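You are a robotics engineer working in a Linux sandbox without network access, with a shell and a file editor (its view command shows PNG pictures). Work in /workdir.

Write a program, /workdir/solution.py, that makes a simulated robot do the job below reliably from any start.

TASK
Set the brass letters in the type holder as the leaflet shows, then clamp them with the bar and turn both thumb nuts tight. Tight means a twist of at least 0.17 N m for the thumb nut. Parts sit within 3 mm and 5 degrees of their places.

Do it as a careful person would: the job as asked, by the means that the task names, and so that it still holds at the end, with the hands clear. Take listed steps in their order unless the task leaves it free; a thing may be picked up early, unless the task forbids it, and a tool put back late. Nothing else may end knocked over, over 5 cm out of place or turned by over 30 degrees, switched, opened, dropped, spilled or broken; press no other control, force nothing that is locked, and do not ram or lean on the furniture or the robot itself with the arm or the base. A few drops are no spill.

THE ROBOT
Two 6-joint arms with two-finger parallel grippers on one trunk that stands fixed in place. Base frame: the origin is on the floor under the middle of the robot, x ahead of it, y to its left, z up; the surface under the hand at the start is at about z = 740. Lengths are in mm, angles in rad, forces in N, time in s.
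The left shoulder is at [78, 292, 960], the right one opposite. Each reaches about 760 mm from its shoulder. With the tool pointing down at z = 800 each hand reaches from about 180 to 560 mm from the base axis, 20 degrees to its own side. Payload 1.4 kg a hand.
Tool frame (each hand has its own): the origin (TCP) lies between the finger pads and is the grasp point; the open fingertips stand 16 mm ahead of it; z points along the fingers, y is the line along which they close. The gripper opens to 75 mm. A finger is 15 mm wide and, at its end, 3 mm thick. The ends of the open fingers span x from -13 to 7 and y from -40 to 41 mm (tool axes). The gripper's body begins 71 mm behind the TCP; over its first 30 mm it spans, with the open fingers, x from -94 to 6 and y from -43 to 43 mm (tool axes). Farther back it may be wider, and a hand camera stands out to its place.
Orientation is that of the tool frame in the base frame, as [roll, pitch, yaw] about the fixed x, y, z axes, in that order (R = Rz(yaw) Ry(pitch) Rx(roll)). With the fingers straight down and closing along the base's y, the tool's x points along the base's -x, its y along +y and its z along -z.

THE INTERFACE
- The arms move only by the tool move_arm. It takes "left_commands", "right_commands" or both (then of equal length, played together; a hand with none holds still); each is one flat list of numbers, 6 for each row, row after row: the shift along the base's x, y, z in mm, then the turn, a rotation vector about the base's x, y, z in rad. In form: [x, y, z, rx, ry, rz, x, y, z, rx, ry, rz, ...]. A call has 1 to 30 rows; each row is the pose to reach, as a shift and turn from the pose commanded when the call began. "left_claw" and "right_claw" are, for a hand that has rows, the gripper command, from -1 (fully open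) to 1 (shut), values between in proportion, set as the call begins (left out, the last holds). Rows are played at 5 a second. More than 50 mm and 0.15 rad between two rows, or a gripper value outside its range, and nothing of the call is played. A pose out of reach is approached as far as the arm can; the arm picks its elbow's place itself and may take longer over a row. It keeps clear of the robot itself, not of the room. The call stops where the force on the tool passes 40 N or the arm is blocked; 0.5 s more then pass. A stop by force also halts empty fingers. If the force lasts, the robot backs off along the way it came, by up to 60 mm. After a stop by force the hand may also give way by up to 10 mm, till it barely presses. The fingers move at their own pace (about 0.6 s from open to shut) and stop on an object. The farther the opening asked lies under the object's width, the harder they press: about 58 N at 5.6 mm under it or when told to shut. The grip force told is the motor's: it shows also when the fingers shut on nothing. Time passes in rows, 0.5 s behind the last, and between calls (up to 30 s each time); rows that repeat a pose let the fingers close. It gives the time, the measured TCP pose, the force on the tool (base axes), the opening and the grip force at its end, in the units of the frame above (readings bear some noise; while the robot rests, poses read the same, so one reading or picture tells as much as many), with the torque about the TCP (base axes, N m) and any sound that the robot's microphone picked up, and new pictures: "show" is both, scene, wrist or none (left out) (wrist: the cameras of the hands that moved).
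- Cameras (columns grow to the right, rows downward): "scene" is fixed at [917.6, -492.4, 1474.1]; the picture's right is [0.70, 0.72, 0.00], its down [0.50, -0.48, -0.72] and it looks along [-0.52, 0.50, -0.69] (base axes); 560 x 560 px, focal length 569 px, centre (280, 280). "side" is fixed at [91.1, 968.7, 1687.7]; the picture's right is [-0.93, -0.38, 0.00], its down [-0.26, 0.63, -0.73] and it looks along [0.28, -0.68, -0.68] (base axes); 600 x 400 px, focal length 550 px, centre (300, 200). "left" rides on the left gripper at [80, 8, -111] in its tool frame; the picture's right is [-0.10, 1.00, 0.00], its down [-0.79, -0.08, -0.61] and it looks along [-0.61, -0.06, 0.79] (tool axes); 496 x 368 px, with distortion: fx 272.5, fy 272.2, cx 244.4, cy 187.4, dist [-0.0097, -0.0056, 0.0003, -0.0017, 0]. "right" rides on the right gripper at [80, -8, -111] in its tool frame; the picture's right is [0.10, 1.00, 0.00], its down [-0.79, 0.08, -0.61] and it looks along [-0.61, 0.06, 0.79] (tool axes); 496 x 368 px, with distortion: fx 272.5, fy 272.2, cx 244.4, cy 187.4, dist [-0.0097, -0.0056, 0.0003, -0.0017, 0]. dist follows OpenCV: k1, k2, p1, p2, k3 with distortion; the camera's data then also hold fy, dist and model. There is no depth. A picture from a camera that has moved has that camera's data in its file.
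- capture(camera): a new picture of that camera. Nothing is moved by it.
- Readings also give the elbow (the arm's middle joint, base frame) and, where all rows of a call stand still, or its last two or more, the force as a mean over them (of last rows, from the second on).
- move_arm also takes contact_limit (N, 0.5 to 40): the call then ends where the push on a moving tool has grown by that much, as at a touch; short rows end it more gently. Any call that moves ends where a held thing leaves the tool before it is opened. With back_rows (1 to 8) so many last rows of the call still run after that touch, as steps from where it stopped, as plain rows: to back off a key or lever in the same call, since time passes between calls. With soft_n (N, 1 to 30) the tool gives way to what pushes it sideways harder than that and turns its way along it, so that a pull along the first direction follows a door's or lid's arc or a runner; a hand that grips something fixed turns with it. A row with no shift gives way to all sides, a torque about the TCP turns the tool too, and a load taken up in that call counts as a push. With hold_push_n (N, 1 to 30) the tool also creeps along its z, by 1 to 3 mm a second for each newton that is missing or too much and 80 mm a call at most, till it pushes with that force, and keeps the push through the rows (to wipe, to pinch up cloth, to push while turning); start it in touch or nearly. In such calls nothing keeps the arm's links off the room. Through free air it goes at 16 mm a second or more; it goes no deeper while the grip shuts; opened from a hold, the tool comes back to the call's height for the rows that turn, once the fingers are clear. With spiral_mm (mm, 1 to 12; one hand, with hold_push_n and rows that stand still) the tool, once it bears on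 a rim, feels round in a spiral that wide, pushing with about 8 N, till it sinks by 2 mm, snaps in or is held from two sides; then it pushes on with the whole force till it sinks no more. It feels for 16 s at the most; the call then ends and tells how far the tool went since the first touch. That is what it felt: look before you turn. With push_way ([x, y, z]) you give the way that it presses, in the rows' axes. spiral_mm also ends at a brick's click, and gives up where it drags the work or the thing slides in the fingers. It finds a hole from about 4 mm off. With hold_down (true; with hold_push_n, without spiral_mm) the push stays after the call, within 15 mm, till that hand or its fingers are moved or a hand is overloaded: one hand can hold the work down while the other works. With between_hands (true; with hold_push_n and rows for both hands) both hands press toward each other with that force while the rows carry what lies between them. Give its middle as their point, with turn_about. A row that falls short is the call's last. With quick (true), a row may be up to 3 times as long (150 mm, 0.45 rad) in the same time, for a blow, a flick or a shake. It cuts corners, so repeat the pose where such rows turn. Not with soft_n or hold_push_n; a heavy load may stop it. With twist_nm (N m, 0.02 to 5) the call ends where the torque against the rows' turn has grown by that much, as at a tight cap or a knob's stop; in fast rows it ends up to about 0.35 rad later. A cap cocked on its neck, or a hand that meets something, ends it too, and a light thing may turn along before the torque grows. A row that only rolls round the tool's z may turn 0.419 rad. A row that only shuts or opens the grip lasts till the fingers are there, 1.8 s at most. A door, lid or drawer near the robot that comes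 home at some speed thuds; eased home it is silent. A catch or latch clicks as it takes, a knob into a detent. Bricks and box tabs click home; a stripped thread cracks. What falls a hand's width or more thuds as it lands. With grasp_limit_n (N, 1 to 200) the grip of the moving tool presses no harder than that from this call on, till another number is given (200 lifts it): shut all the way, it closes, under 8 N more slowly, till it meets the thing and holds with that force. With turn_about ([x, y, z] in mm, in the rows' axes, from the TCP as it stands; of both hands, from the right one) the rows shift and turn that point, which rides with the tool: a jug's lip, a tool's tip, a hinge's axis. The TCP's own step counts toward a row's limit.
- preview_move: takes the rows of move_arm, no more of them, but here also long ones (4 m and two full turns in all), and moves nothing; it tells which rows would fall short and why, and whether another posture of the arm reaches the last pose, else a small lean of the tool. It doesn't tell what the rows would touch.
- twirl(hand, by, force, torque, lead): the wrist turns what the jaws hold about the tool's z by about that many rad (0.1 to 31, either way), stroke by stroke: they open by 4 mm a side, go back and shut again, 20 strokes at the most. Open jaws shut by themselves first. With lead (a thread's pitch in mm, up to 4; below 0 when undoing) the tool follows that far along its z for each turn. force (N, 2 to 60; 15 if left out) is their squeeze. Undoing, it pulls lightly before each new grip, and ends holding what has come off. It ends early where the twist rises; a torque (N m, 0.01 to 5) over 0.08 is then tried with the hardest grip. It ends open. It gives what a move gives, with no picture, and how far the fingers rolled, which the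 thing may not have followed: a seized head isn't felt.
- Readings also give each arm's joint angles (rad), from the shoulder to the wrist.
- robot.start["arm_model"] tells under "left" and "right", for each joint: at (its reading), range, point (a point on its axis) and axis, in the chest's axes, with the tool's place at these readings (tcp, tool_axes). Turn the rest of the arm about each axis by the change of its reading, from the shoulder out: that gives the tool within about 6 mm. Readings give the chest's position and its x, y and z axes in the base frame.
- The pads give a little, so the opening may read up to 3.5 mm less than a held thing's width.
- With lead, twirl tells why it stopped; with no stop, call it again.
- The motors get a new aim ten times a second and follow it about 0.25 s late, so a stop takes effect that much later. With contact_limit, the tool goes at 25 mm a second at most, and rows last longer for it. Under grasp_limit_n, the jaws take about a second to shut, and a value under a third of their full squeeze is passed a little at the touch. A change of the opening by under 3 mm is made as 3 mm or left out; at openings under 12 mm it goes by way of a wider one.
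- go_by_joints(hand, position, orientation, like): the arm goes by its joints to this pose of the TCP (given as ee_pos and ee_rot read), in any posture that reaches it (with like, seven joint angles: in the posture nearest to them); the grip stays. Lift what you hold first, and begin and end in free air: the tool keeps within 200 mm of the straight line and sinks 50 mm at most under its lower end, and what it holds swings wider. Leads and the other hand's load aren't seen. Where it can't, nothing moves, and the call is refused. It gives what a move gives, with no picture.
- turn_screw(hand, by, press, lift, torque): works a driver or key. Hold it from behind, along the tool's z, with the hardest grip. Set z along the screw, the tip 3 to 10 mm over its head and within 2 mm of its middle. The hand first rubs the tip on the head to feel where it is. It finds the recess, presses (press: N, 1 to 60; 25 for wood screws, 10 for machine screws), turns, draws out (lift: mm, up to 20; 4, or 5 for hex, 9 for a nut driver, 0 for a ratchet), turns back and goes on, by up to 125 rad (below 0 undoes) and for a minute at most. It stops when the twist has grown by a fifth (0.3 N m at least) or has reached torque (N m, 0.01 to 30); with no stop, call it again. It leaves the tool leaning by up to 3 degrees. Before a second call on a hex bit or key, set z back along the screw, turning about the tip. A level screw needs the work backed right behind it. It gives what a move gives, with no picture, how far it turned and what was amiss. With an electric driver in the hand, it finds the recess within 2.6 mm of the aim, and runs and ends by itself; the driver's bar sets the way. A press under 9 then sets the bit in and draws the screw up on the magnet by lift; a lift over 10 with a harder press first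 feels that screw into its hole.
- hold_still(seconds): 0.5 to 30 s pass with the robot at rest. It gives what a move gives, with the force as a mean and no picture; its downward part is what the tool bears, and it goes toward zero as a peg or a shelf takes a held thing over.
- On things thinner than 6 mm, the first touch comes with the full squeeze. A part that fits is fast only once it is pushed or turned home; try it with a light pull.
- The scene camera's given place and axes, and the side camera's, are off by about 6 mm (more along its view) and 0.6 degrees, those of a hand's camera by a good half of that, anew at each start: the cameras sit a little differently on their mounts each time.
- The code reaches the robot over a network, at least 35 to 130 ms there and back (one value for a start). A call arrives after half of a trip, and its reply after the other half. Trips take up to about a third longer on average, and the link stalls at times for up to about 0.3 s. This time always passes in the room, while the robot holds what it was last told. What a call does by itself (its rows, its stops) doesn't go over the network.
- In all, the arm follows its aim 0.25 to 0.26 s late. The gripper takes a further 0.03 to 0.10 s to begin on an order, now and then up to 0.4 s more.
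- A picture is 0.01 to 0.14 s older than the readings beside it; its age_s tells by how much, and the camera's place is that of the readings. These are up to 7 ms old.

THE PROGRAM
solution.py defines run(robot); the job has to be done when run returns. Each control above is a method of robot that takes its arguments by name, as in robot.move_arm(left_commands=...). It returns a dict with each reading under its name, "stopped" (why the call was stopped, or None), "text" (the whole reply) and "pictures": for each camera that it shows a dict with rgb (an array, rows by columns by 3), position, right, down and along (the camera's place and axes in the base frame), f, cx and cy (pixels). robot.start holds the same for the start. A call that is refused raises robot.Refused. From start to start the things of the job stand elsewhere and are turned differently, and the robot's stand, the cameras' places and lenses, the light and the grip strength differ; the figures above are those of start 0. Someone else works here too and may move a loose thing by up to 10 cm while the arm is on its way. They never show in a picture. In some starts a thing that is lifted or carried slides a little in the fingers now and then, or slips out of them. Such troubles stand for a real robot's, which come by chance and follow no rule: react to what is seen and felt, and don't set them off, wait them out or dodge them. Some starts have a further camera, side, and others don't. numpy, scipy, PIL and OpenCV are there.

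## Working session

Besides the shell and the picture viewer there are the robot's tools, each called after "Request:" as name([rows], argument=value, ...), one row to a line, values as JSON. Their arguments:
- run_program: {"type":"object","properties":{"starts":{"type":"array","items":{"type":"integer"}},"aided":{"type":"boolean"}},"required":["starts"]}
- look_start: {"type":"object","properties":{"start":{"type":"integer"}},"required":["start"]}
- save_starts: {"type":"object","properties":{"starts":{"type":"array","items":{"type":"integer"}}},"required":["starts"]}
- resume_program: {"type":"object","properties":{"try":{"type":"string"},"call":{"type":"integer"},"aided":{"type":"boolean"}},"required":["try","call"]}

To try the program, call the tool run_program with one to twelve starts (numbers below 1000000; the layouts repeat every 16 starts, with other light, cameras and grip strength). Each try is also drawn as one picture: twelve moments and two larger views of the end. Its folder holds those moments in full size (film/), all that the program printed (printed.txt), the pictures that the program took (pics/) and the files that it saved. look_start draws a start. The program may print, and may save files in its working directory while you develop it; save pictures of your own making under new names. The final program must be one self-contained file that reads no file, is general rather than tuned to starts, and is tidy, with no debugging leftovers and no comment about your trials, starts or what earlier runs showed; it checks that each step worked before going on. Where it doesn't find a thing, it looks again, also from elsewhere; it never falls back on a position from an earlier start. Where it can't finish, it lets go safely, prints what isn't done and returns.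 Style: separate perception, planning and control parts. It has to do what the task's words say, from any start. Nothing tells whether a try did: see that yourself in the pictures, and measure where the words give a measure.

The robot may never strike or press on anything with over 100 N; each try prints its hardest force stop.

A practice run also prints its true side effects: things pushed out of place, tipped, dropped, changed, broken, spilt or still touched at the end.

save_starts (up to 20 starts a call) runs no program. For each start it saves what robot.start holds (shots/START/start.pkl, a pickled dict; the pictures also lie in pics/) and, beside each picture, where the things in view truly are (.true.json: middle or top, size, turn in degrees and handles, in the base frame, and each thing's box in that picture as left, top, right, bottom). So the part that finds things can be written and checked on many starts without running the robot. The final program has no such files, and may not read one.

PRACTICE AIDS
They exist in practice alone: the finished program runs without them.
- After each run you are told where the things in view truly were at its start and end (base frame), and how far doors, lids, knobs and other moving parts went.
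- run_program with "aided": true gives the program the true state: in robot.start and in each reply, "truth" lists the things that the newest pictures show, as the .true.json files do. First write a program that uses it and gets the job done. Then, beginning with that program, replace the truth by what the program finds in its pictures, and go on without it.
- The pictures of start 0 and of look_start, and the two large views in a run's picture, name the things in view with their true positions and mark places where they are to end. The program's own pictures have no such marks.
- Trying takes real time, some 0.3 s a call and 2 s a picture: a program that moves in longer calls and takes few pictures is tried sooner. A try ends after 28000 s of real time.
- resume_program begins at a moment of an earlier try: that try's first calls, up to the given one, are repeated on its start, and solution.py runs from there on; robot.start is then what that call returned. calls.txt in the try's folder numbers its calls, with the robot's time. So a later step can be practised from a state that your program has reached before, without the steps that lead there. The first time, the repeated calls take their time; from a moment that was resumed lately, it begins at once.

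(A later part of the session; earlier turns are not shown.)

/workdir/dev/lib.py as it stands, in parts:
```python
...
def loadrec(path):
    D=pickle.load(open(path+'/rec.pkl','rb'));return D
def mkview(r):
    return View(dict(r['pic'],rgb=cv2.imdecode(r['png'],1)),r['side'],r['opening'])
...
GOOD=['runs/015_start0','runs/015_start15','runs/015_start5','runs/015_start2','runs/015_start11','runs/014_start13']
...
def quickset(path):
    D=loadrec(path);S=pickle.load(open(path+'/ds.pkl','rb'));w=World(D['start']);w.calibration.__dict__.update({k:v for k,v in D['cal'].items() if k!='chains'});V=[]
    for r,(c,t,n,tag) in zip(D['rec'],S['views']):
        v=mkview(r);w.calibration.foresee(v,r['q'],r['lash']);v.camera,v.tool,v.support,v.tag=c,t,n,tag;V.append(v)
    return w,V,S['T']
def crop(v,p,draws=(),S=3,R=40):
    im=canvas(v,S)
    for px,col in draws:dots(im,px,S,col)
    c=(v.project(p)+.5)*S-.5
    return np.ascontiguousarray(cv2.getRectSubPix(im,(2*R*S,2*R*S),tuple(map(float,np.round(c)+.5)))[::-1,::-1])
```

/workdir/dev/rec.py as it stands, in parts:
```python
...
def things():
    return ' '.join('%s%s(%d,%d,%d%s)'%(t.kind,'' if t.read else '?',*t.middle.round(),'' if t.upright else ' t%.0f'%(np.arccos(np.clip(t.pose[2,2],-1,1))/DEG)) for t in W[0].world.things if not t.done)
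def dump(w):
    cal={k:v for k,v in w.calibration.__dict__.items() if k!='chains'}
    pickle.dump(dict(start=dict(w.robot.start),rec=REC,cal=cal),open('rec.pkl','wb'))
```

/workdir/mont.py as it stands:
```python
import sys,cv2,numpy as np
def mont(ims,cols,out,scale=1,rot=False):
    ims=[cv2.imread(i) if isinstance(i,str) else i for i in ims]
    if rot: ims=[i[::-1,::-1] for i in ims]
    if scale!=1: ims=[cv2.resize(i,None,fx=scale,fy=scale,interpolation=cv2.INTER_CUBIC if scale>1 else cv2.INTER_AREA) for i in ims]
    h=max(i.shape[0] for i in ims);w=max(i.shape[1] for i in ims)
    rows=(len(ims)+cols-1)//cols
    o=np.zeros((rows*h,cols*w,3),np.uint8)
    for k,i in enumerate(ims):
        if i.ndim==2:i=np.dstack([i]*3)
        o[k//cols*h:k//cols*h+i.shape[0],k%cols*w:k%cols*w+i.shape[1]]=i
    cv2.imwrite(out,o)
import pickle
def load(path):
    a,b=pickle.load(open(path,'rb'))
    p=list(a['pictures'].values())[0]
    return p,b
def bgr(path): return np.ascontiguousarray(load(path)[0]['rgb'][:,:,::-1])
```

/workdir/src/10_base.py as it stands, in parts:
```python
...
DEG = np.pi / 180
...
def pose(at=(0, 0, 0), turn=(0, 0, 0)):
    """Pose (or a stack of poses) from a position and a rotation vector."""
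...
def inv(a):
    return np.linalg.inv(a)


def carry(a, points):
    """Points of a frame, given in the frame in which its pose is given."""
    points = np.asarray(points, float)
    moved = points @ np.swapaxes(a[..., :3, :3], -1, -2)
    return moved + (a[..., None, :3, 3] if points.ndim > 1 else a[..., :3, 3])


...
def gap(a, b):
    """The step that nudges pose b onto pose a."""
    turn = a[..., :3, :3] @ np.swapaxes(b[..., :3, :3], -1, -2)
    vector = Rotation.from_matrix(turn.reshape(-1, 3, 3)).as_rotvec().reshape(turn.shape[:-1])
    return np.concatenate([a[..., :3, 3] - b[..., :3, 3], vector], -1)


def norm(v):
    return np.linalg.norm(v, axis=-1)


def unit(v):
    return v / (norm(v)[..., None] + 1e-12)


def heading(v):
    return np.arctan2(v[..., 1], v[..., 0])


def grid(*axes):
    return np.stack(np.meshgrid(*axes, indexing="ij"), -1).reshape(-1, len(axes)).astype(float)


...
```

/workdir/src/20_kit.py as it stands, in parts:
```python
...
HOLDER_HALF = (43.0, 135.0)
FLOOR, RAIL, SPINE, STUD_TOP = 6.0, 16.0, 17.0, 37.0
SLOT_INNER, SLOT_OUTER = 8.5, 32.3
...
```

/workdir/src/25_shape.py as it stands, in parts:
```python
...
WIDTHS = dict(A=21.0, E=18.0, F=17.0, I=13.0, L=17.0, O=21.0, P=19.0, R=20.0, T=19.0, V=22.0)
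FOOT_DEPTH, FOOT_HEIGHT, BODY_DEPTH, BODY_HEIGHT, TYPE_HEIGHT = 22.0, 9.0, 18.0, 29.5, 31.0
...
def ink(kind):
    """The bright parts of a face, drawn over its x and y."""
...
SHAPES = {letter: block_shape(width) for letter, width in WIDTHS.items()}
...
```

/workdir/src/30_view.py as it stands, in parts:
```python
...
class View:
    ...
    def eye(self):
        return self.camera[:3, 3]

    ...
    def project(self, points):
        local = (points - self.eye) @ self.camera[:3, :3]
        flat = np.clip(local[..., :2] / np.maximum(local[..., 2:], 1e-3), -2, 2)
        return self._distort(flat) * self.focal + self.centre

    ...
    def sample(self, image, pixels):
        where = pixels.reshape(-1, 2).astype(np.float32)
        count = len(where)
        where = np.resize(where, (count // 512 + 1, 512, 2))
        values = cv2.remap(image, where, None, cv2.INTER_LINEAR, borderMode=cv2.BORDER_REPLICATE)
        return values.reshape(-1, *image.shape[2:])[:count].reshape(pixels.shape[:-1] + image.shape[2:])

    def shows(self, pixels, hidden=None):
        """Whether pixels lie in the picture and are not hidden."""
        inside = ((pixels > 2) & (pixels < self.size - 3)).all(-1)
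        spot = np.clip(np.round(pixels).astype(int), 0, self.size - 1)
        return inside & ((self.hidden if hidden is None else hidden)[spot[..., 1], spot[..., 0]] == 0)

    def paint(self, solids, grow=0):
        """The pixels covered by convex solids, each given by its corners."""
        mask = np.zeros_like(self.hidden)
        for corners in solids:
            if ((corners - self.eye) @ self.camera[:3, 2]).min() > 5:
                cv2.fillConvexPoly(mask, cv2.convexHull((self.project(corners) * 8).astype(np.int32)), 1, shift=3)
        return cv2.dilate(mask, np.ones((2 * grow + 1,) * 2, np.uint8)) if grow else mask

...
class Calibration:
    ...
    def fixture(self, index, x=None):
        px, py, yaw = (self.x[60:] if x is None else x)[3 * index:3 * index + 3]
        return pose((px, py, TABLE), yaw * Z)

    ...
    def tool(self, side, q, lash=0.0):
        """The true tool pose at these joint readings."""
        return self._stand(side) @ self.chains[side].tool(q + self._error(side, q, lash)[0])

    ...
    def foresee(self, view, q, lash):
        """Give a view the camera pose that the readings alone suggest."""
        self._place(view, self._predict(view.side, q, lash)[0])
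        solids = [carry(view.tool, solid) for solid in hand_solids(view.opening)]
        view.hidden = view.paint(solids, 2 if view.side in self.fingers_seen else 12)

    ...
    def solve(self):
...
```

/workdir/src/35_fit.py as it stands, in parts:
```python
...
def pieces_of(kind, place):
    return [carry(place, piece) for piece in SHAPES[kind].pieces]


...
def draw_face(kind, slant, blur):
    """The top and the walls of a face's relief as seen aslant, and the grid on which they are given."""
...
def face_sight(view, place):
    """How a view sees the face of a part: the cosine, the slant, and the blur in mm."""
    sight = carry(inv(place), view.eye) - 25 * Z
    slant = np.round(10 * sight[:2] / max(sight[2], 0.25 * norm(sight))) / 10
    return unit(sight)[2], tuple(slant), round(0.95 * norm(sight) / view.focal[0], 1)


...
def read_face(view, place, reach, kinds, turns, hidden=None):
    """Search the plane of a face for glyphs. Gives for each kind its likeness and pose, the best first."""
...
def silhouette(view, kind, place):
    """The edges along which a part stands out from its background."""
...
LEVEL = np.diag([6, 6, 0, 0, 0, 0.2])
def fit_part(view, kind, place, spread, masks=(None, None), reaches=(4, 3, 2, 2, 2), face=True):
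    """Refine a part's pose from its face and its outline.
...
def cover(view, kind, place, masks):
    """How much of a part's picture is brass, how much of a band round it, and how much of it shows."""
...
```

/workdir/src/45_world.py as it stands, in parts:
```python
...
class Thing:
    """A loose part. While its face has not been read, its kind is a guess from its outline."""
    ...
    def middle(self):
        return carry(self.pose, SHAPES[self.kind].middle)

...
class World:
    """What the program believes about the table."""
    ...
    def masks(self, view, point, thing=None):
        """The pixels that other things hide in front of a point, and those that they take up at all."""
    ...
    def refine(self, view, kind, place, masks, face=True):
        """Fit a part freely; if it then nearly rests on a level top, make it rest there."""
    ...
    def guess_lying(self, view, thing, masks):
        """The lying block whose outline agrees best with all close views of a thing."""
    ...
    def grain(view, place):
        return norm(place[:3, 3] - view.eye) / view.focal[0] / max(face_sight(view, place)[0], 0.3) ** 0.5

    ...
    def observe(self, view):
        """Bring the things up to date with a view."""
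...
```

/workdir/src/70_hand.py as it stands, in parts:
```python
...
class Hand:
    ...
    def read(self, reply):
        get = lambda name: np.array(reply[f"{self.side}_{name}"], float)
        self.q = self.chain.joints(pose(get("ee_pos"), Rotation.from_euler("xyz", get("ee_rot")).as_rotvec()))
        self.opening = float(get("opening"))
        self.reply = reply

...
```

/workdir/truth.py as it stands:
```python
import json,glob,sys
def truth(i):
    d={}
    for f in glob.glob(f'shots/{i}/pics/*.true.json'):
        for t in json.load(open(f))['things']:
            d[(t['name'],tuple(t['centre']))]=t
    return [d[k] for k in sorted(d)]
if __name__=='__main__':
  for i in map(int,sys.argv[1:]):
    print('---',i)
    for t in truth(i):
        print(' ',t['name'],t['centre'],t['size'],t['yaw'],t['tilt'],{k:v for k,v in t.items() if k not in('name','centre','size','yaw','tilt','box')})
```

```bash
cd /workdir && cat > g3.py <<'EOF'
exec(open('dev/lib.py').read())
ims=[]
for run,ns in (('runs/017_start3',(42,43,44,48,54,57)),):
  D=loadrec(run);w=World(D['start']);w.calibration.__dict__.update({k:v for k,v in D['cal'].items() if k!='chains'});cal=w.calibration
  for n in ns:
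    r=D['rec'][n];v=mkview(r);cal.foresee(v,r['q'],r['lash']);v.camera,v.tool=r['camera'],r['tool']
    raw=cv2.imdecode(r['png'],1)[:,:,::-1]
    c=v.project(carry(v.tool,[0,0,15]))
    ims.append(cv2.resize(np.ascontiguousarray(cv2.getRectSubPix(np.ascontiguousarray(raw),(220,180),(float(c[0]),float(c[1])-20))),None,fx=2,fy=2,interpolation=cv2.INTER_CUBIC))
cv2.imwrite('/tmp/a.png',np.vstack([np.hstack(ims[:3]),np.hstack(ims[3:])]))
EOF
OMP_NUM_THREADS=1 python g3.py
```

```text
(no output)
```

View /tmp/a.png

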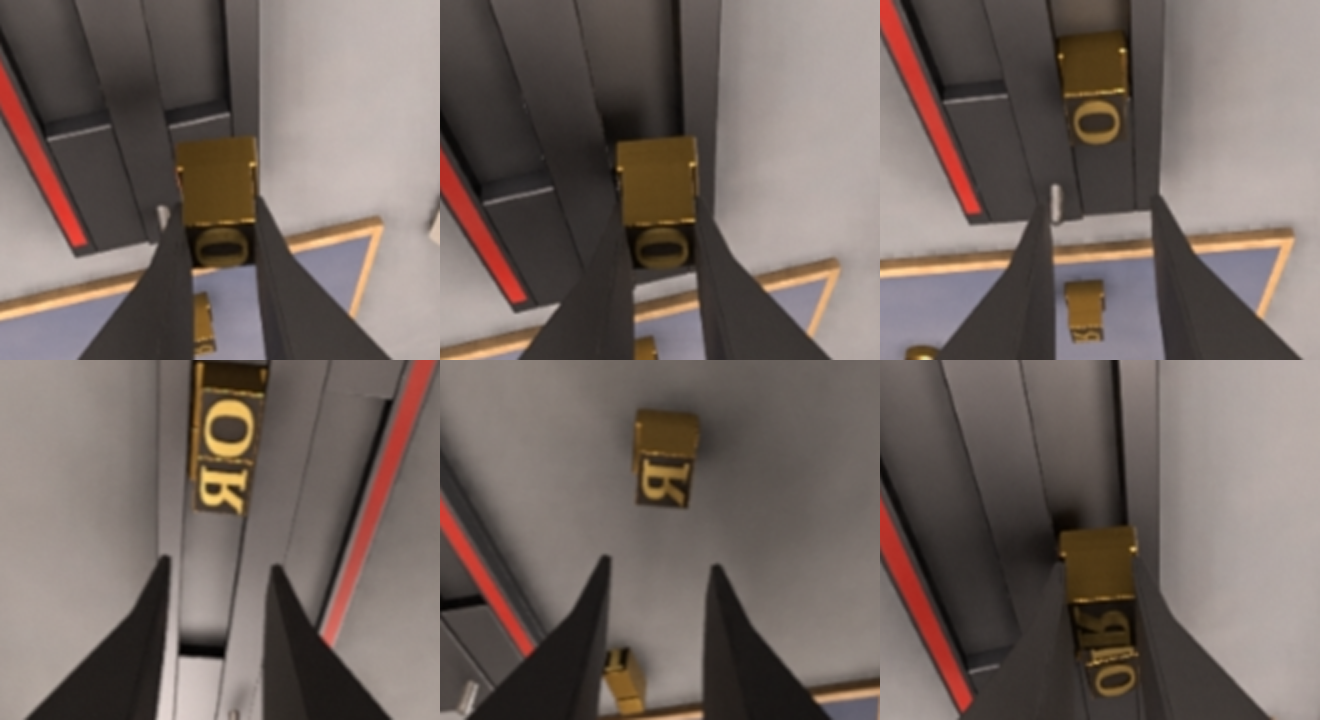

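```bash
cd /workdir && cat > g4.py <<'EOF'
exec(open('dev/lib.py').read())
for run in ('runs/017_start3','runs/017_start7','runs/017_start2'):
  D=loadrec(run);w=World(D['start']);w.calibration.__dict__.update({k:v for k,v in D['cal'].items() if k!='chains'});cal=w.calibration
  obs={}
  for n,r in enumerate(D['rec']):
    if r.get('n',0)<130:continue
    done=[(k,p) for k,p,rd,dn,g in r['things'] if dn]
    if not done:continue
    v=mkview(r);cal.foresee(v,r['q'],r['lash']);v.camera,v.tool=r['camera'],r['tool']
    if r['held']: v.hidden|=v.paint(pieces_of(r['held'][0],v.tool@r['held'][1]),5)
    for i,(k,p) in enumerate(done):
        if face_sight(v,p)[0]<0.45:continue
        g=read_face(v,p,6,(k,),[0],v.hidden)[0]
        if g[1]<0.6:continue
        f=fit_part(v,k,g[2],np.diag([4,4,0,0,0,.05]),(v.hidden,1+0*v.hidden))
        if f.face>0.85:obs.setdefault((i,k),[]).append((n,v.eye,carry(f.pose,[0,0,31]),f.face))
  for key,o in obs.items():
    A=np.zeros((3,3));b=np.zeros(3)
    for n,e,p,f in o:
        d=unit(p-e);M=np.eye(3)-np.outer(d,d);A+=M;b+=M@p
    if len(o)<3:continue
    x=np.linalg.solve(A,b);res=[norm(np.cross(x-e,unit(p-e))) for n,e,p,f in o]
    print(run[-6:],key,carry(inv(w.holder),x),'sd z %.2f'%(np.sqrt(np.linalg.inv(A)[2,2])*0.4),np.array(res),np.array([f for *_,f in o]))
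EOF
OMP_NUM_THREADS=1 python g4.py
```

```text
start3 (0, 'O') [ 20.22 -58.96  39.32] sd z 0.21 [0.4  0.54 0.25 0.38 0.21 0.38 0.15 0.24 0.21 0.39] [0.99 0.98 0.99 0.99 0.99 0.99 0.96 0.97 0.97 0.98]
start3 (1, 'R') [ 20.39 -38.39  39.38] sd z 0.30 [0.29 0.22 0.29 0.3  0.19] [0.99 0.99 0.98 0.95 0.98]
start7 (0, 'O') [ 21.33 -59.7   38.69] sd z 1.80 [0.52 0.21 0.24 0.18 0.37] [0.98 0.99 0.98 0.98 0.99]
```

```bash
cd /workdir && python - <<'EOF'
import json
d=json.load(open('start0/pics/000_scene.true.json')) if False else None
import glob
f=sorted(glob.glob('shots/0/pics/*scene*.true.json'))[0]
d=json.load(open(f))
for t in (d if isinstance(d,list) else d['things']):
    if any(k in json.dumps(t) for k in ('holder','bar','nut','letter O')):print(t)
EOF
```

```text
{'name': 'type holder', 'centre': [480.0, -5.0, 758.0], 'size': [270.0, 86.0, 37.0], 'yaw': -90.0, 'tilt': 0, 'foot_top_z': [740.0, 777.0], 'box': [238, 265, 385, 379]}
{'name': 'clamp bar', 'centre': [450.0, -370.0, 760.0], 'size': [260.0, 21.0, 8.0], 'yaw': 0.0, 'tilt': 0, 'foot_top_z': [756.0, 764.0], 'box': [67, 374, 181, 505]}
```

```bash
cd /workdir && for s in 3 7 2; do sed -n 2p runs/017_start$s/printed.txt; tail -2 runs/017_start$s/printed.txt | head -1; done; python - <<'EOF'
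from truth import truth
for s in (3,7,2):
    print(s,[(t['name'].split()[1],t['centre'],t['tilt'],t['yaw']) for t in truth(s) if t['tilt']>3])
EOF
cat > g5.py <<'EOF'
exec(open('dev/lib.py').read())
ims=[]
for run in ('runs/017_start3','runs/017_start7','runs/017_start2'):
  D=loadrec(run);w=World(D['start']);w.calibration.__dict__.update({k:v for k,v in D['cal'].items() if k!='chains'});cal=w.calibration
  R=[r for r in D['rec'] if r['tag']=='']
  un=[(k,p) for k,p,rd,dn,g in D['rec'][len(R)]['things'] if not rd]
  for k,p in un:
    m=carry(p,SHAPES[k].middle)
    for n,r in enumerate(R):
        if 'camera' not in r:continue
        v=mkview(r);cal.foresee(v,r['q'],r['lash']);v.camera,v.tool=r['camera'],r['tool']
        if norm(v.eye-m)<245 and v.shows(v.project(m)):
            im=crop(v,m,S=2,R=50);cv2.putText(im,'%s %s #%d'%(run[-1],k,n),(2,14),0,.5,(0,255,0));cv2.putText(im,'%s'%((v.eye-m).round()),(2,194),0,.45,(0,255,0));ims.append(im)
while len(ims)%7:ims.append(0*ims[0])
cv2.imwrite('/tmp/a.png',np.vstack([np.hstack(ims[i:i+7]) for i in range(0,len(ims),7)]))
EOF
OMP_NUM_THREADS=1 python g5.py
```

```text
L(283,209,763) I?(306,121,750 t96) F(348,209,763) A(303,258,763) R(399,216,763) A(282,324,763) E(450,248,763) E(375,352,763) O(425,316,763) E(544,244,755) P(217,274,763) L(210,226,763) bar(338,-381,759) R(375,-231,763) nut(250,-301,753) nut(459,-309,763) R(242,-444,755) T(181,-299,755) V(181,-249,755)
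L(283,208,763) I?(306,121,750 t96) A(281,324,763) E(450,247,763) E(375,352,763) E(544,244,755) P(217,273,763) L(210,226,763) bar(338,-381,759) nut(250,-301,753) nut(459,-309,763) T(181,-299,755) V(181,-249,755) R(256,0,755) F(347,209,763) T?(398,-16,766 t96)
L(398,245,763) F(442,217,763) E(432,284,763) L(472,284,763) I(400,376,763) E(540,225,763) O(512,327,763) E(464,386,763) T?(580,310,750 t90) P(312,282,763) V?(223,369,750 t96) R(268,221,763) bar(411,-373,759) T(378,-223,763) R(443,-223,763) nut(448,-260,753) R(508,-222,763) nut(538,-281,753) V(313,-223,763)
L(398,245,763) F(442,217,763) E(432,284,763) L(472,285,763) I(400,376,763) E(540,225,763) E(464,386,763) T?(580,310,750 t90) P(312,282,763) V?(223,369,750 t96) R(268,221,763) bar(411,-373,759) T(380,-223,763) nut(538,-281,753) V(314,-223,763) lump?(449,-263,761)
I?(475,145,746 t90) L(473,253,763) F(535,223,763) E(609,222,763) L(575,277,763) E(646,300,763) V?(588,429,751 t90) R(404,225,763) E(401,184,763) O(384,339,763) A(366,291,763) P(404,288,763) bar(513,-367,759) T(467,-216,763) R(532,-216,763) nut(549,-267,753) lump?(641,-247,761) V(530,-450,755) R(394,-456,755)
I?(475,145,746 t90) L(473,253,763) F(535,223,763) E(609,222,763) L(575,277,763) E(646,300,763) V?(588,429,751 t90) E(400,184,763) P(404,289,763) bar(513,-367,759) T(468,-216,763) nut(549,-267,753) lump?(641,-247,761) V(530,-450,755) R(394,-456,755) T?(351,81,755 t180)
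3 [('i', [307.0, 130.0, 750.0], 96, 4.0)]
7 [('a', [214.0, 372.0, 750.0], 96, -90.0), ('a', [571.0, 308.0, 750.0], 90, 87.0)]
2 [('a', [586.0, 424.0, 750.0], 90, -57.0), ('i', [473.0, 140.0, 746.0], 90, -28.0)]
```

View /tmp/a.png

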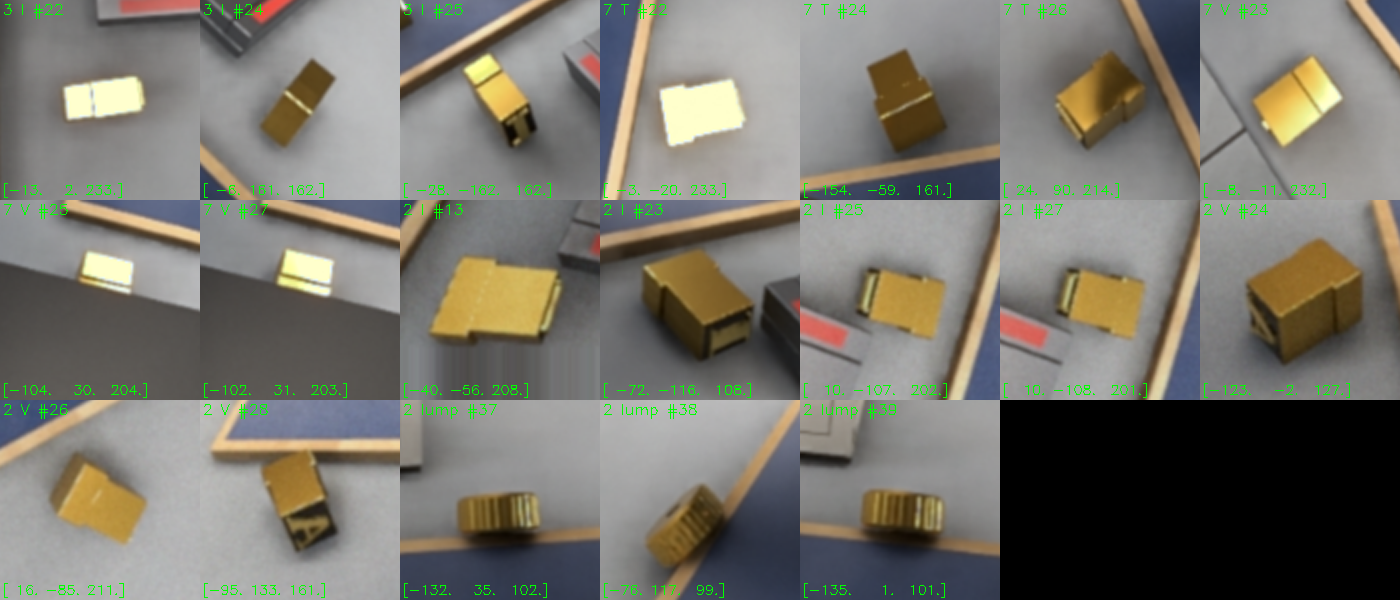

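```bash
cd /workdir && cat truth.py; python - <<'EOF'
import json,glob
for s in range(16):
    seen={}
    for f in glob.glob('shots/%d/pics/*.true.json'%s):
        d=json.load(open(f))
        for t in (d if isinstance(d,list) else d['things']):
            if 'nut' in t['name']:seen[t['name']]=(t['centre'],t['tilt'],t['yaw'],t['foot_top_z'],t['size'])
    print(s,seen)
EOF
ls runs/017_start2/ runs/017_start2/pics | head -20
```

```text
import json,glob,sys
def truth(i):
    d={}
    for f in glob.glob(f'shots/{i}/pics/*.true.json'):
        for t in json.load(open(f))['things']:
            d[(t['name'],tuple(t['centre']))]=t
    return [d[k] for k in sorted(d)]
if __name__=='__main__':
  for i in map(int,sys.argv[1:]):
    print('---',i)
    for t in truth(i):
        print(' ',t['name'],t['centre'],t['size'],t['yaw'],t['tilt'],{k:v for k,v in t.items() if k not in('name','centre','size','yaw','tilt','box')})
0 {}
1 {}
2 {}
3 {}
4 {}
5 {}
6 {}
7 {}
8 {}
9 {}
10 {}
11 {}
12 {}
13 {}
14 {}
15 {}
runs/017_start2/:
calls.txt
film
film.png
pics
printed.txt
rec.pkl
solution.py

runs/017_start2/pics:
000_left.json
000_left.png
000_right.json
000_right.png
000_scene.json
000_scene.png
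000_side.json
000_side.png
009_right.json
009_right.png
```

```bash
cd /workdir && sed -i 's/^FLOOR, RAIL, SPINE, STUD_TOP = 6.0, 16.0, 17.0, 37.0/FLOOR, RAIL, SPINE, STUD_TOP = 8.0, 16.0, 17.0, 37.0/' src/20_kit.py && cat >> dev/lib.py <<'EOF'
def replay(run):
    D=loadrec(run);w=World(D['start']);w.calibration.__dict__.update({k:v for k,v in D['cal'].items() if k!='chains'});return D['rec'],w
def recview(w,r,things=True):
    v=mkview(r);w.calibration.foresee(v,r['q'],r['lash']);v.camera,v.tool,v.support=r['camera'],r['tool'],r['n']
    if things:w.things=[Thing(k,p,rd,g,done=dn) for k,p,rd,dn,g in r['things']]
    if r['held']:v.hidden|=v.paint(pieces_of(r['held'][0],v.tool@r['held'][1]),6)
    return v
EOF
cat > g6.py <<'EOF'
exec(open('dev/lib.py').read())
ims=[]
for run,n,near in (('3',25,(306,121)),('2',23,(475,145)),('2',28,(588,429)),('2',24,(588,429)),('3',48,(398,-55)),('3',63,(398,-16)),('2',-1,(351,81))):
    R,w=replay('runs/017_start'+run);n=min(n,len(R)-1);v=recview(w,R[n])
    t=min(w.things,key=lambda t:norm(t.middle[:2]-near));masks=w.masks(v,t.middle,t)
    if not t.read:t.kind,t.pose=w.guess_lying(v,t,masks)
    print(run,n,t.kind,t.read,t.middle,t.pose[:3,2])
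    im=crop(v,t.middle,[(v.project(silhouette(v,t.kind,t.pose).points),(0,255,0))],S=4,R=36);ims.append(im)
    for place in ([t.pose, t.pose @ pose(BODY_HEIGHT * Z, np.pi * X)] if not t.read else [t.pose]):
        if face_sight(v,place)[0]<.35:continue
        for k,l,p in read_face(v,place,7,tuple(WIDTHS),np.arange(4)*np.pi/2,masks[0])[:3]:
            f=w.refine(v,k,p,masks);print('    ',k,'%.2f cos %.2f'%(l,face_sight(v,place)[0]),'face %.3f outline %.2f'%(f.face,f.outline),np.array(cover(v,k,f.pose,masks)),gap(f.pose,p)*[1,1,1,57,57,57])
while len(ims)%4:ims.append(0*ims[0])
cv2.imwrite('/tmp/a.png',np.vstack([np.hstack(ims[i:i+4]) for i in range(0,len(ims),4)]))
EOF
OMP_NUM_THREADS=1 python g6.py
```

```text
3 25 I False [304.28 116.03 754.75] [ 0. -0. -1.]
     A 0.61 cos 0.68 face 0.560 outline 0.19 [0.57 0.01 1.  ] [-0.5  -1.49  0.   -0.01  0.01 -1.85]
     R 0.59 cos 0.68 face 0.587 outline 0.22 [0.56 0.02 1.  ] [ 0.24 -1.04  0.   -0.01  0.01  7.73]
     L 0.58 cos 0.68 face 0.547 outline 0.06 [0.34 0.33 1.  ] [-1.02  1.5   0.    0.   -0.   -1.41]
2 23 I False [473.36 145.75 746.5 ] [-0.26  0.97  0.  ]
     I 0.84 cos 0.50 face 0.930 outline 0.86 [0.89 0.01 1.  ] [ 3.66 -0.17  0.75 -0.    0.   -6.81]
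     F 0.72 cos 0.50 face 0.682 outline 0.43 [0.72 0.   1.  ] [ 0.63 -4.53  5.    0.    0.   -6.16]
     P 0.66 cos 0.50 face 0.680 outline 0.21 [0.65 0.   1.  ] [-1.18 -5.87  6.75  0.    0.   -5.35]
2 28 L False [586.53 431.01 754.75] [ 0. -0. -1.]
     R 0.49 cos 0.67 face 0.451 outline 0.20 [0.58 0.22 1.  ] [-2.55  5.18  2.15  8.19  5.89 -6.82]
     L 0.50 cos 0.67 face 0.353 outline 0.18 [0.68 0.26 1.  ] [-1.32 -1.19 -6.18  7.16  9.8  -5.12]
     P 0.45 cos 0.67 face 0.421 outline 0.10 [0.63 0.37 1.  ] [ 0.99 -0.34  0.01 -0.04  0.03  2.71]
2 24 T False [590.87 427.96 749.5 ] [-0.51  0.86  0.  ]
3 48 R True [397.32 -56.98 761.39] [0.   0.01 1.  ]
     R 0.97 cos 0.85 face 0.989 outline nan [0.72 0.01 0.66] [ 0.14 -0.91  1.4   0.64 -0.04  0.12]
     I 0.87 cos 0.85 face 0.970 outline nan [0.82 0.4  0.4 ] [ -0.89  -4.11  -4.88 -12.59   1.58   0.96]
     P 0.73 cos 0.85 face 0.813 outline nan [0.85 0.22 0.49] [  0.45  -3.7   -4.4  -11.49  -1.02   1.52]
3 62 A True [394.98 -17.39 760.02] [0.   0.01 1.  ]
     A 0.89 cos 0.82 face 0.915 outline 0.64 [0.76 0.02 1.  ] [-0.22  2.01  2.74  0.47 -0.11  0.69]
     V 0.83 cos 0.82 face 0.822 outline 0.72 [0.77 0.01 1.  ] [-0.06  2.36  2.73  0.47 -0.11  1.06]
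     F 0.54 cos 0.82 face 0.561 outline 0.34 [0.74 0.27 1.  ] [-2.64 -1.66 -4.61  2.99  5.5  -3.64]
2 -1 A True [354.74  80.96 754.75] [ 0. -0.  1.]
     A 0.90 cos 0.89 face 0.890 outline 0.88 [0.7 0.  1. ] [ 0.2  -0.14  0.    0.    0.   -0.23]
     V 0.88 cos 0.89 face 0.876 outline 0.74 [0.67 0.   1.  ] [ 0.22 -0.19  0.    0.    0.    0.59]
     P 0.54 cos 0.89 face 0.590 outline 0.79 [0.68 0.01 1.  ] [-4.01 -0.08 11.22 -0.77 -3.02 -9.63]
```

View /tmp/a.png

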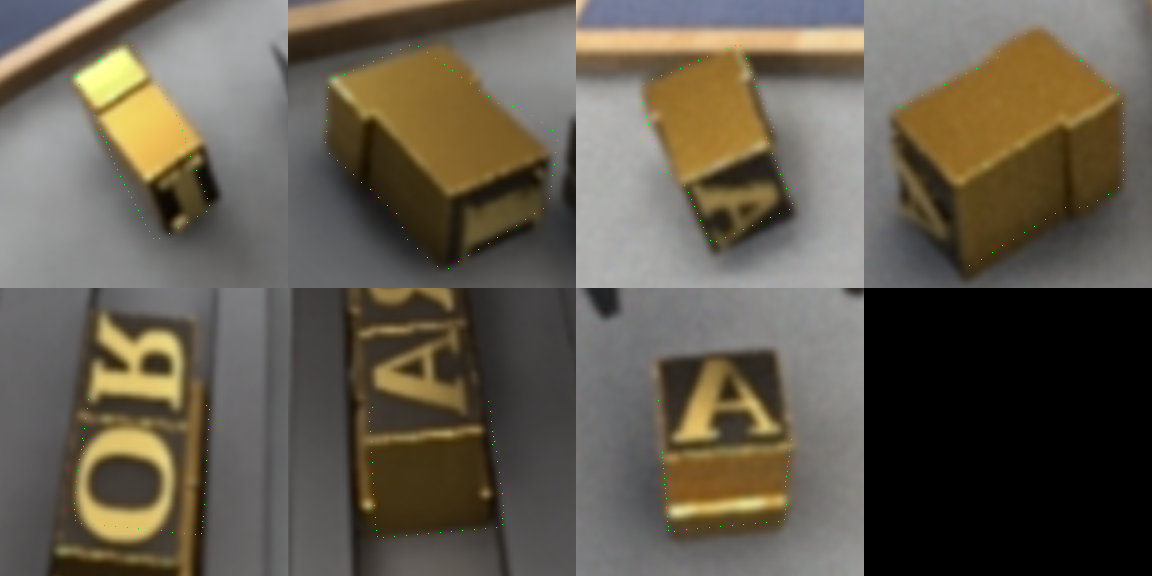

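```bash
cd /workdir && cat > g7.py <<'EOF'
exec(open('dev/lib.py').read())
best={}
for run in ('3','7','2'):
    R,w=replay('runs/017_start'+run)
    for n,r in enumerate(R):
        if 'camera' not in r or n<12:continue
        v=recview(w,r)
        for t in w.things:
            if t.kind in WIDTHS and t.read and face_sight(v,t.pose)[0]>.7 and norm(t.middle-v.eye)<230 and v.shows(v.project(carry(t.pose,SHAPES[t.kind].corners))).all():
                g=read_face(v,t.pose,5,(t.kind,),[0],v.hidden)[0]
                f=fit_part(v,t.kind,g[2],LEVEL,w.masks(v,t.middle,t))
                s=np.arange(-56,57)*.25;P=grid(s,s,[31]);im=v.sample(v.shine,v.project(carry(f.pose,P))).reshape(113,113)
                best.setdefault(t.kind,[]).append((w.grain(v,t.pose),f.face,im,face_sight(v,t.pose)))
rows=[]
for k,L in sorted(best.items()):
    L.sort(key=lambda e:e[0]);print(k,[(round(g,2),round(f,2)) for g,f,_,_ in L[:9]])
    ims=[ink(k)]+[np.clip((e[2]-np.percentile(e[2][30:83,30:83],5))/np.ptp(np.percentile(e[2][30:83,30:83],[5,95])),0,1) for e in L[:5]]
    ims=[np.dstack([i,i,i]) for i in ims]
    for i in ims[1:]:
        m=(ink(k)>.5).astype(np.uint8);i[(m-cv2.erode(m,np.array([[0,1,0],[1,1,1],[0,1,0]],np.uint8)))>0,2]=1;i[(m-cv2.erode(m,np.array([[0,1,0],[1,1,1],[0,1,0]],np.uint8)))>0,:2]*=.5
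    while len(ims)<6:ims.append(0*ims[0])
    rows.append(np.hstack([i[::-1,::-1][12:-12,12:-12] for i in ims]))
if len(rows)%2:rows.append(0*rows[0])
im=np.vstack([np.hstack(rows[i:i+2]) for i in range(0,len(rows),2)])
cv2.imwrite('/tmp/a.png',cv2.resize((im*255).astype(np.uint8),None,fx=1.4,fy=1.4))
EOF
OMP_NUM_THREADS=1 python g7.py
```

```text
A [(np.float64(0.79), 0.96), (np.float64(0.8), 0.89), (np.float64(0.82), 0.93), (np.float64(0.83), 0.98), (np.float64(0.91), 0.98)]
E [(np.float64(0.85), 0.97), (np.float64(1.04), 0.98)]
F [(np.float64(0.71), 0.99), (np.float64(0.75), 0.98)]
L [(np.float64(0.7), 0.99), (np.float64(0.96), 0.99)]
O [(np.float64(0.6), 0.98), (np.float64(0.62), 0.99), (np.float64(0.73), 0.98), (np.float64(0.74), 0.99), (np.float64(0.74), 0.99), (np.float64(0.75), 0.98), (np.float64(0.76), 0.99), (np.float64(0.77), 0.94), (np.float64(0.8), 0.97)]
P [(np.float64(0.78), 0.99), (np.float64(0.81), 0.98)]
R [(np.float64(0.73), 0.99), (np.float64(0.74), 0.99), (np.float64(0.76), 0.99), (np.float64(0.78), 0.99), (np.float64(0.79), 0.99), (np.float64(0.79), 0.99), (np.float64(0.8), 0.98), (np.float64(0.8), 0.99), (np.float64(0.8), 0.99)]
T [(np.float64(0.89), 0.99)]
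```

View /tmp/a.png

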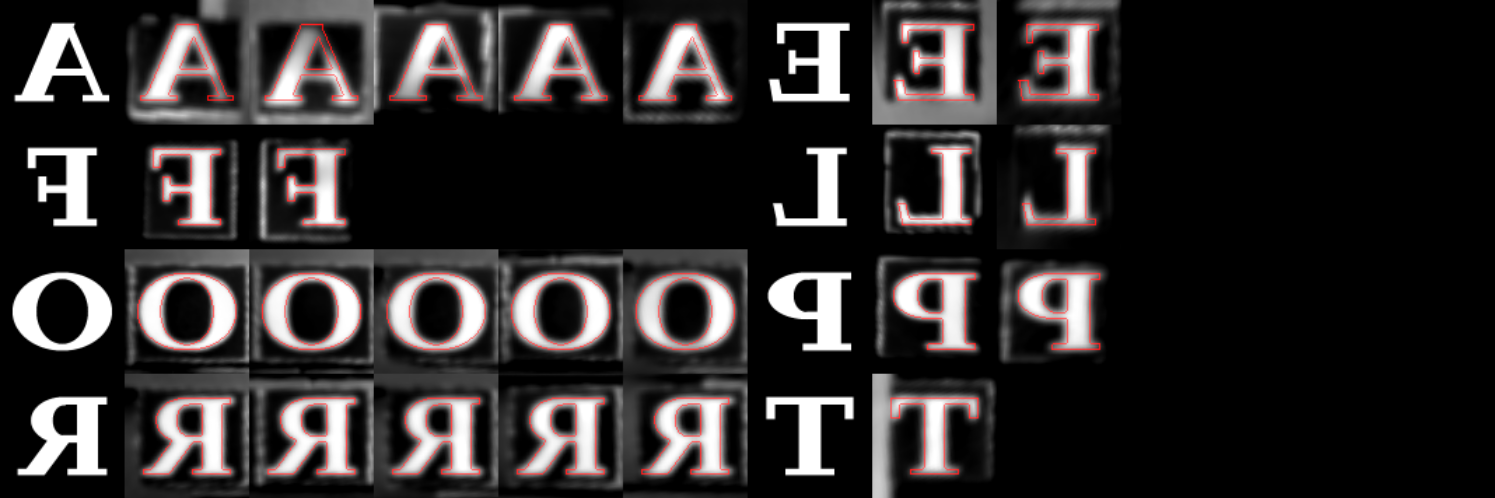

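```bash
cd /workdir && cat f8.py; echo ------; cat f9.py; echo -----; cat f6.py; ls runs
```

```text
exec(open('dev/lib.py').read())
# statistics of reads: true vs false
LOG=[]
_read=World.read
def read(self,view,faces,reach,turns,masks,kinds=tuple(WIDTHS)):
    f=_read(self,view,faces,reach,turns,masks,kinds)
    if f is not None:
        m=carry(f.pose,SHAPES[f.kind].middle);t=min(T,key=lambda t:norm(t['centre']-m));e=norm(t['centre']-m)
        ok=(t['letter']==f.kind and e<12) if f.kind!='nut' else e>15
        cos,sl,bl=face_sight(view,f.pose);top,walls,loc=draw_face(f.kind,sl,bl);val=view.sample(view.shine,view.project(carry(f.pose,loc)))
        g=np.linalg.lstsq(np.c_[top.ravel(),top.ravel()**0],val,rcond=None)[0]
        LOG.append((ok,f.kind,t['letter'],round(e),round(f.face,2),round(f.outline,2),*np.round(cover(view,f.kind,f.pose,masks),2),round(self.grain(view,f.pose),2),round(cos,2),round((g[0]+g[1])/max(g[1],1),1),round(np.arccos(np.clip(f.pose[2,2],-1,1))/DEG),round(carry(f.pose,SHAPES[f.kind].corners)[:,2].min())))
    return f
World.read=read
for path in [GOOD[int(k)] for k in sys.argv[2:]]:
    w,V,T=quickset(path)
    H=w.calibration.fixture(2);w.things.append(Thing('bar',H@pose((0,-75,16),np.pi/2*Z),True))
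    for v in V:w.observe(v)
pickle.dump(LOG,open(sys.argv[1],'wb'))
------
import pickle,numpy as np
np.set_printoptions(precision=2,suppress=True,linewidth=190)
L=pickle.load(open('/workdir/l1.pkl','rb'))+pickle.load(open('/workdir/l2.pkl','rb'))
print('ok kind true e face outline inside band showing grain cos contrast tilt low')
for l in L:
    if not l[0]:print(*['%.2f'%x if isinstance(x,(float,np.floating)) else x for x in l[1:]])
for nut in (0,1):
  A=np.array([l[4:] for l in L if l[0] and (l[1]=='nut')==nut],float);print(len(A));print(np.nanpercentile(A,[0,2,5,20,50,80,95,100],axis=0))
-----
exec(open('dev/lib.py').read())
def report(w,T):
    out=[];used=set()
    for t in T:
        c=min(w.things,key=lambda th:norm(th.middle-t['centre']));e=norm(c.middle-t['centre']);used.add(c)
        tilt=np.arccos(np.clip(c.pose[2,2],-1,1))/DEG;dy=(heading(c.pose[:3,0])-t['yaw']+np.pi)%(2*np.pi)-np.pi
        if t['letter'] in 'OI':dy=(dy+np.pi/2)%np.pi-np.pi/2
        if c.kind!=t['letter'] or not c.read or e>6 or abs(tilt-t['tilt'])>4 or (t['tilt']==0 and abs(dy)>3*DEG):out.append(f"[{t['letter']}{t['tilt']}->{c.kind}{'' if c.read else '?'} e{e:.0f} t{tilt:.0f} y{dy/DEG:.0f}]")
    print('  ',' '.join(out),'| extra',[(c.kind,*c.middle.round().astype(int).tolist()) for c in w.things if c not in used])
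for path in sys.argv[1:] or GOOD:
    w,V,T=quickset(path);t0=time.time();print(path)
    H=w.calibration.fixture(2);w.things.append(Thing('bar',H@pose((0,-75,16),np.pi/2*Z),True))
    for i,v in enumerate(V):
        if i and V[i-1].tag=='tray' and v.tag not in('tray','holder'):report(w,T);print('  ',time.time()-t0)
        w.observe(v)
    report(w,T);print('  ',time.time()-t0)
002_start1
003_start0
004_start3
005_start3
006_start3
006_start4
006_start5
006_start6
007_start1
007_start10
007_start4
008_start12
008_start3
008_start5
009_start3
009_start5
010_start4
011_start4
012_start3
013_start0
013_start13
013_start15
014_start13
015_start0
015_start11
015_start15
015_start2
015_start5
015_start8
016_start12
016_start2
016_start3
016_start7
017_start2
017_start3
017_start7
```

```bash
cd /workdir && cat > f10.py <<'EOF'
exec(open('dev/lib.py').read())
LOG=[]
def variants(view,kind,place,hidden):
    cosine, slant, blur = face_sight(view, place)
    top, walls, local = draw_face(kind, slant, blur)
    blur /= max(cosine,.1) ** 0.5
    inset = np.c_[local[:, :2] - local[0, :2], local[-1, :2] - local[:, :2]]
    rim = np.exp(-0.5 * ((inset + 0.5) / (blur + 0.2)) ** 2)
    pixels = view.project(carry(place, local));seen = view.shows(pixels, hidden)
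    top, walls, local, rim, pixels = (a[seen] for a in (top.ravel(), walls.ravel(), local, rim, pixels))
    values = view.sample(view.shine, pixels).astype(float)
    gains = np.linalg.lstsq(np.c_[top, walls, top ** 0, rim], values, rcond=1e-3)[0]
    shade = top + walls * np.clip(gains[1] / max(gains[0], 1), 0, 0.9)
    def res(B):return ((values-B@np.linalg.lstsq(B,values,rcond=1e-4)[0])**2).sum()
    one=shade[:,None]**0;G=np.c_[shade,shade[:,None]*local[:,:2]]
    return np.sqrt(1-res(np.c_[one,G])/res(one)),np.sqrt(1-res(np.c_[one,rim,shade])/res(np.c_[one,rim])),np.sqrt(1-res(np.c_[one,rim,G])/res(np.c_[one,rim]))
_ref=World.refine
def refine(self,view,kind,place,masks,face=True):
    f=_ref(self,view,kind,place,masks,face)
    if face and f.face>.75 and kind!='nut':
        m=carry(f.pose,SHAPES[f.kind].middle);t=min(T,key=lambda t:norm(t['centre']-m));e=norm(t['centre']-m)
        ok=t['letter']==f.kind and e<12
        if ok and t['tilt']==0:
            dy=(heading(f.pose[:3,0])-t['yaw']+np.pi)%(2*np.pi)-np.pi
            if kind in 'OI':dy=(dy+np.pi/2)%np.pi-np.pi/2
            ok=abs(dy)<10*DEG
        LOG.append((ok,f.kind,t['letter'],t['tilt'],round(e),f.face,*variants(view,kind,f.pose,masks[0]),f.outline,cover(view,f.kind,f.pose,masks)[0],self.grain(view,f.pose),face_sight(view,f.pose)[0],self.views,id(t)))
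    return f
World.refine=refine
for path in [GOOD[int(k)] for k in sys.argv[2:]]:
    w,V,T=quickset(path)
    H=w.calibration.fixture(2);w.things.append(Thing('bar',H@pose((0,-75,16),np.pi/2*Z),True))
    for v in V:w.observe(v)
pickle.dump(LOG,open(sys.argv[1],'wb'))
EOF
export OMP_NUM_THREADS=1; python f10.py l1.pkl 0 1 2 & python f10.py l2.pkl 3 4 5; wait
cat > f11.py <<'EOF'
import pickle,numpy as np
np.set_printoptions(precision=3,suppress=True,linewidth=190)
L=pickle.load(open('/workdir/l1.pkl','rb'))+pickle.load(open('/workdir/l2.pkl','rb'))
L=[l for l in L if not l[9]<.15 and l[10]>.15]
A=np.array([l[5:9] for l in L if l[0]]);print(len(A));print(np.percentile(A,[1,3,5,10,20,50],axis=0))
right={(l[-2],l[-1]) for l in L if l[0]}
for name,S in (('rival',[l for l in L if not l[0] and (l[-2],l[-1]) in right]),('alone',[l for l in L if not l[0] and (l[-2],l[-1]) not in right])):
    B=np.array([l[5:9] for l in S]);print(name,len(B));print(np.percentile(B,[50,90,97,99,100],axis=0))
    for l in sorted(S,key=lambda l:-l[8])[:8]:print(l[1:5],np.array(l[5:13]))
EOF
python f11.py
```

```text
448
[[0.907 0.939 0.906 0.951]
 [0.931 0.95  0.948 0.96 ]
 [0.95  0.958 0.959 0.969]
 [0.962 0.967 0.969 0.974]
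 [0.97  0.973 0.974 0.979]
 [0.982 0.985 0.985 0.988]]
rival 424
[[0.872 0.92  0.87  0.914]
 [0.97  0.974 0.969 0.977]
 [0.983 0.987 0.987 0.988]
 [0.991 0.991 0.992 0.992]
 [0.994 0.994 0.993 0.994]]
('F', 'E', 0, 53) [0.992 0.994 0.992 0.994 0.571 0.692 0.728 0.734]
('P', 'L', 0, 43) [0.991 0.992 0.993 0.994 0.794 0.752 0.959 0.587]
('F', 'E', 0, 56) [0.99  0.99  0.993 0.994 0.553 0.671 0.763 0.701]
('P', 'L', 0, 38) [0.994 0.994 0.993 0.993 0.328 0.559 0.798 0.815]
('F', 'E', 0, 55) [0.988 0.99  0.992 0.993 0.784 0.724 0.835 0.654]
('P', 'I', 0, 47) [0.993 0.994 0.991 0.992 0.264 0.44  1.164 0.915]
('I', 'L', 0, 10) [0.992 0.991 0.99  0.992 0.365 0.727 1.113 0.58 ]
('F', 'E', 0, 57) [0.989 0.989 0.99  0.99  0.32  0.654 0.745 0.715]
alone 159
[[0.89  0.933 0.874 0.92 ]
 [0.986 0.988 0.988 0.99 ]
 [0.99  0.992 0.992 0.993]
 [0.991 0.993 0.994 0.995]
 [0.994 0.995 0.995 0.995]]
('F', 'L', 0, 67) [0.991 0.992 0.994 0.995 0.435 0.647 0.798 0.678]
('F', 'E', 0, 53) [0.99  0.99  0.995 0.995 0.865 0.733 1.142 0.672]
('F', 'L', 0, 65) [0.994 0.995 0.994 0.995 0.465 0.578 0.707 0.897]
('F', 'E', 0, 52) [0.989 0.993 0.989 0.994 0.903 0.758 0.696 0.84 ]
('F', 'L', 0, 65) [0.972 0.978 0.993 0.994 0.529 0.698 0.851 0.648]
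('F', 'E', 0, 53) [0.986 0.992 0.988 0.993 0.526 0.596 1.059 0.539]
('F', 'L', 0, 66) [0.987 0.988 0.992 0.993 0.887 0.75  1.254 0.493]
('F', 'L', 0, 67) [0.989 0.991 0.992 0.993 0.677 0.628 1.237 0.823]
```

```bash
cd /workdir && sed -i 's/^L=\[l for l in L if not l\[9\]<.15 and l\[10\]>.15\]/L=[l for l in L if not l[9]<.15 and l[10]>.15 and l[4]<20]/' f11.py && python f11.py
```

```text
448
[[0.907 0.939 0.906 0.951]
 [0.931 0.95  0.948 0.96 ]
 [0.95  0.958 0.959 0.969]
 [0.962 0.967 0.969 0.974]
 [0.97  0.973 0.974 0.979]
 [0.982 0.985 0.985 0.988]]
rival 345
[[0.864 0.912 0.859 0.912]
 [0.951 0.963 0.95  0.967]
 [0.971 0.977 0.969 0.979]
 [0.979 0.983 0.979 0.985]
 [0.992 0.991 0.99  0.992]]
('I', 'L', 0, 10) [0.992 0.991 0.99  0.992 0.365 0.727 1.113 0.58 ]
('I', 'T', 0, 0) [0.978 0.978 0.986 0.987 0.192 0.775 1.04  0.98 ]
('I', 'R', 0, 5) [0.952 0.97  0.98  0.986 0.572 0.804 0.986 0.577]
('I', 'L', 0, 12) [0.957 0.972 0.949 0.985 0.187 0.397 0.792 0.717]
('L', 'E', 0, 5) [0.801 0.961 0.884 0.985 0.203 0.689 1.736 0.552]
('L', 'A', 0, 6) [0.893 0.977 0.934 0.984 0.197 0.589 1.385 0.804]
('I', 'T', 0, 0) [0.974 0.974 0.98  0.982 0.192 0.726 1.036 0.979]
('L', 'I', 0, 3) [0.875 0.982 0.863 0.982 0.425 0.669 0.985 0.695]
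alone 42
[[0.83  0.867 0.781 0.857]
 [0.924 0.957 0.912 0.965]
 [0.963 0.967 0.976 0.977]
 [0.967 0.969 0.979 0.98 ]
 [0.968 0.969 0.981 0.982]]
('I', 'I', 0, 13) [0.953 0.958 0.981 0.982 0.525 0.891 0.921 0.641]
('E', 'E', 0, 14) [0.966 0.969 0.976 0.977 0.767 0.869 1.7   0.625]
('I', 'E', 0, 12) [0.968 0.969 0.976 0.976 0.607 0.888 1.686 0.628]
('I', 'V', 0, 1) [0.919 0.959 0.886 0.966 0.668 0.792 1.388 0.824]
('L', 'R', 0, 7) [0.822 0.958 0.882 0.966 0.197 0.433 1.153 0.836]
('L', 'V', 0, 5) [0.885 0.894 0.93  0.96  0.187 0.573 1.396 0.821]
('F', 'E', 0, 14) [0.925 0.941 0.908 0.941 0.635 0.891 1.698 0.625]
('T', 'E', 96, 7) [0.765 0.931 0.621 0.935 0.42  0.754 1.76  0.461]
```

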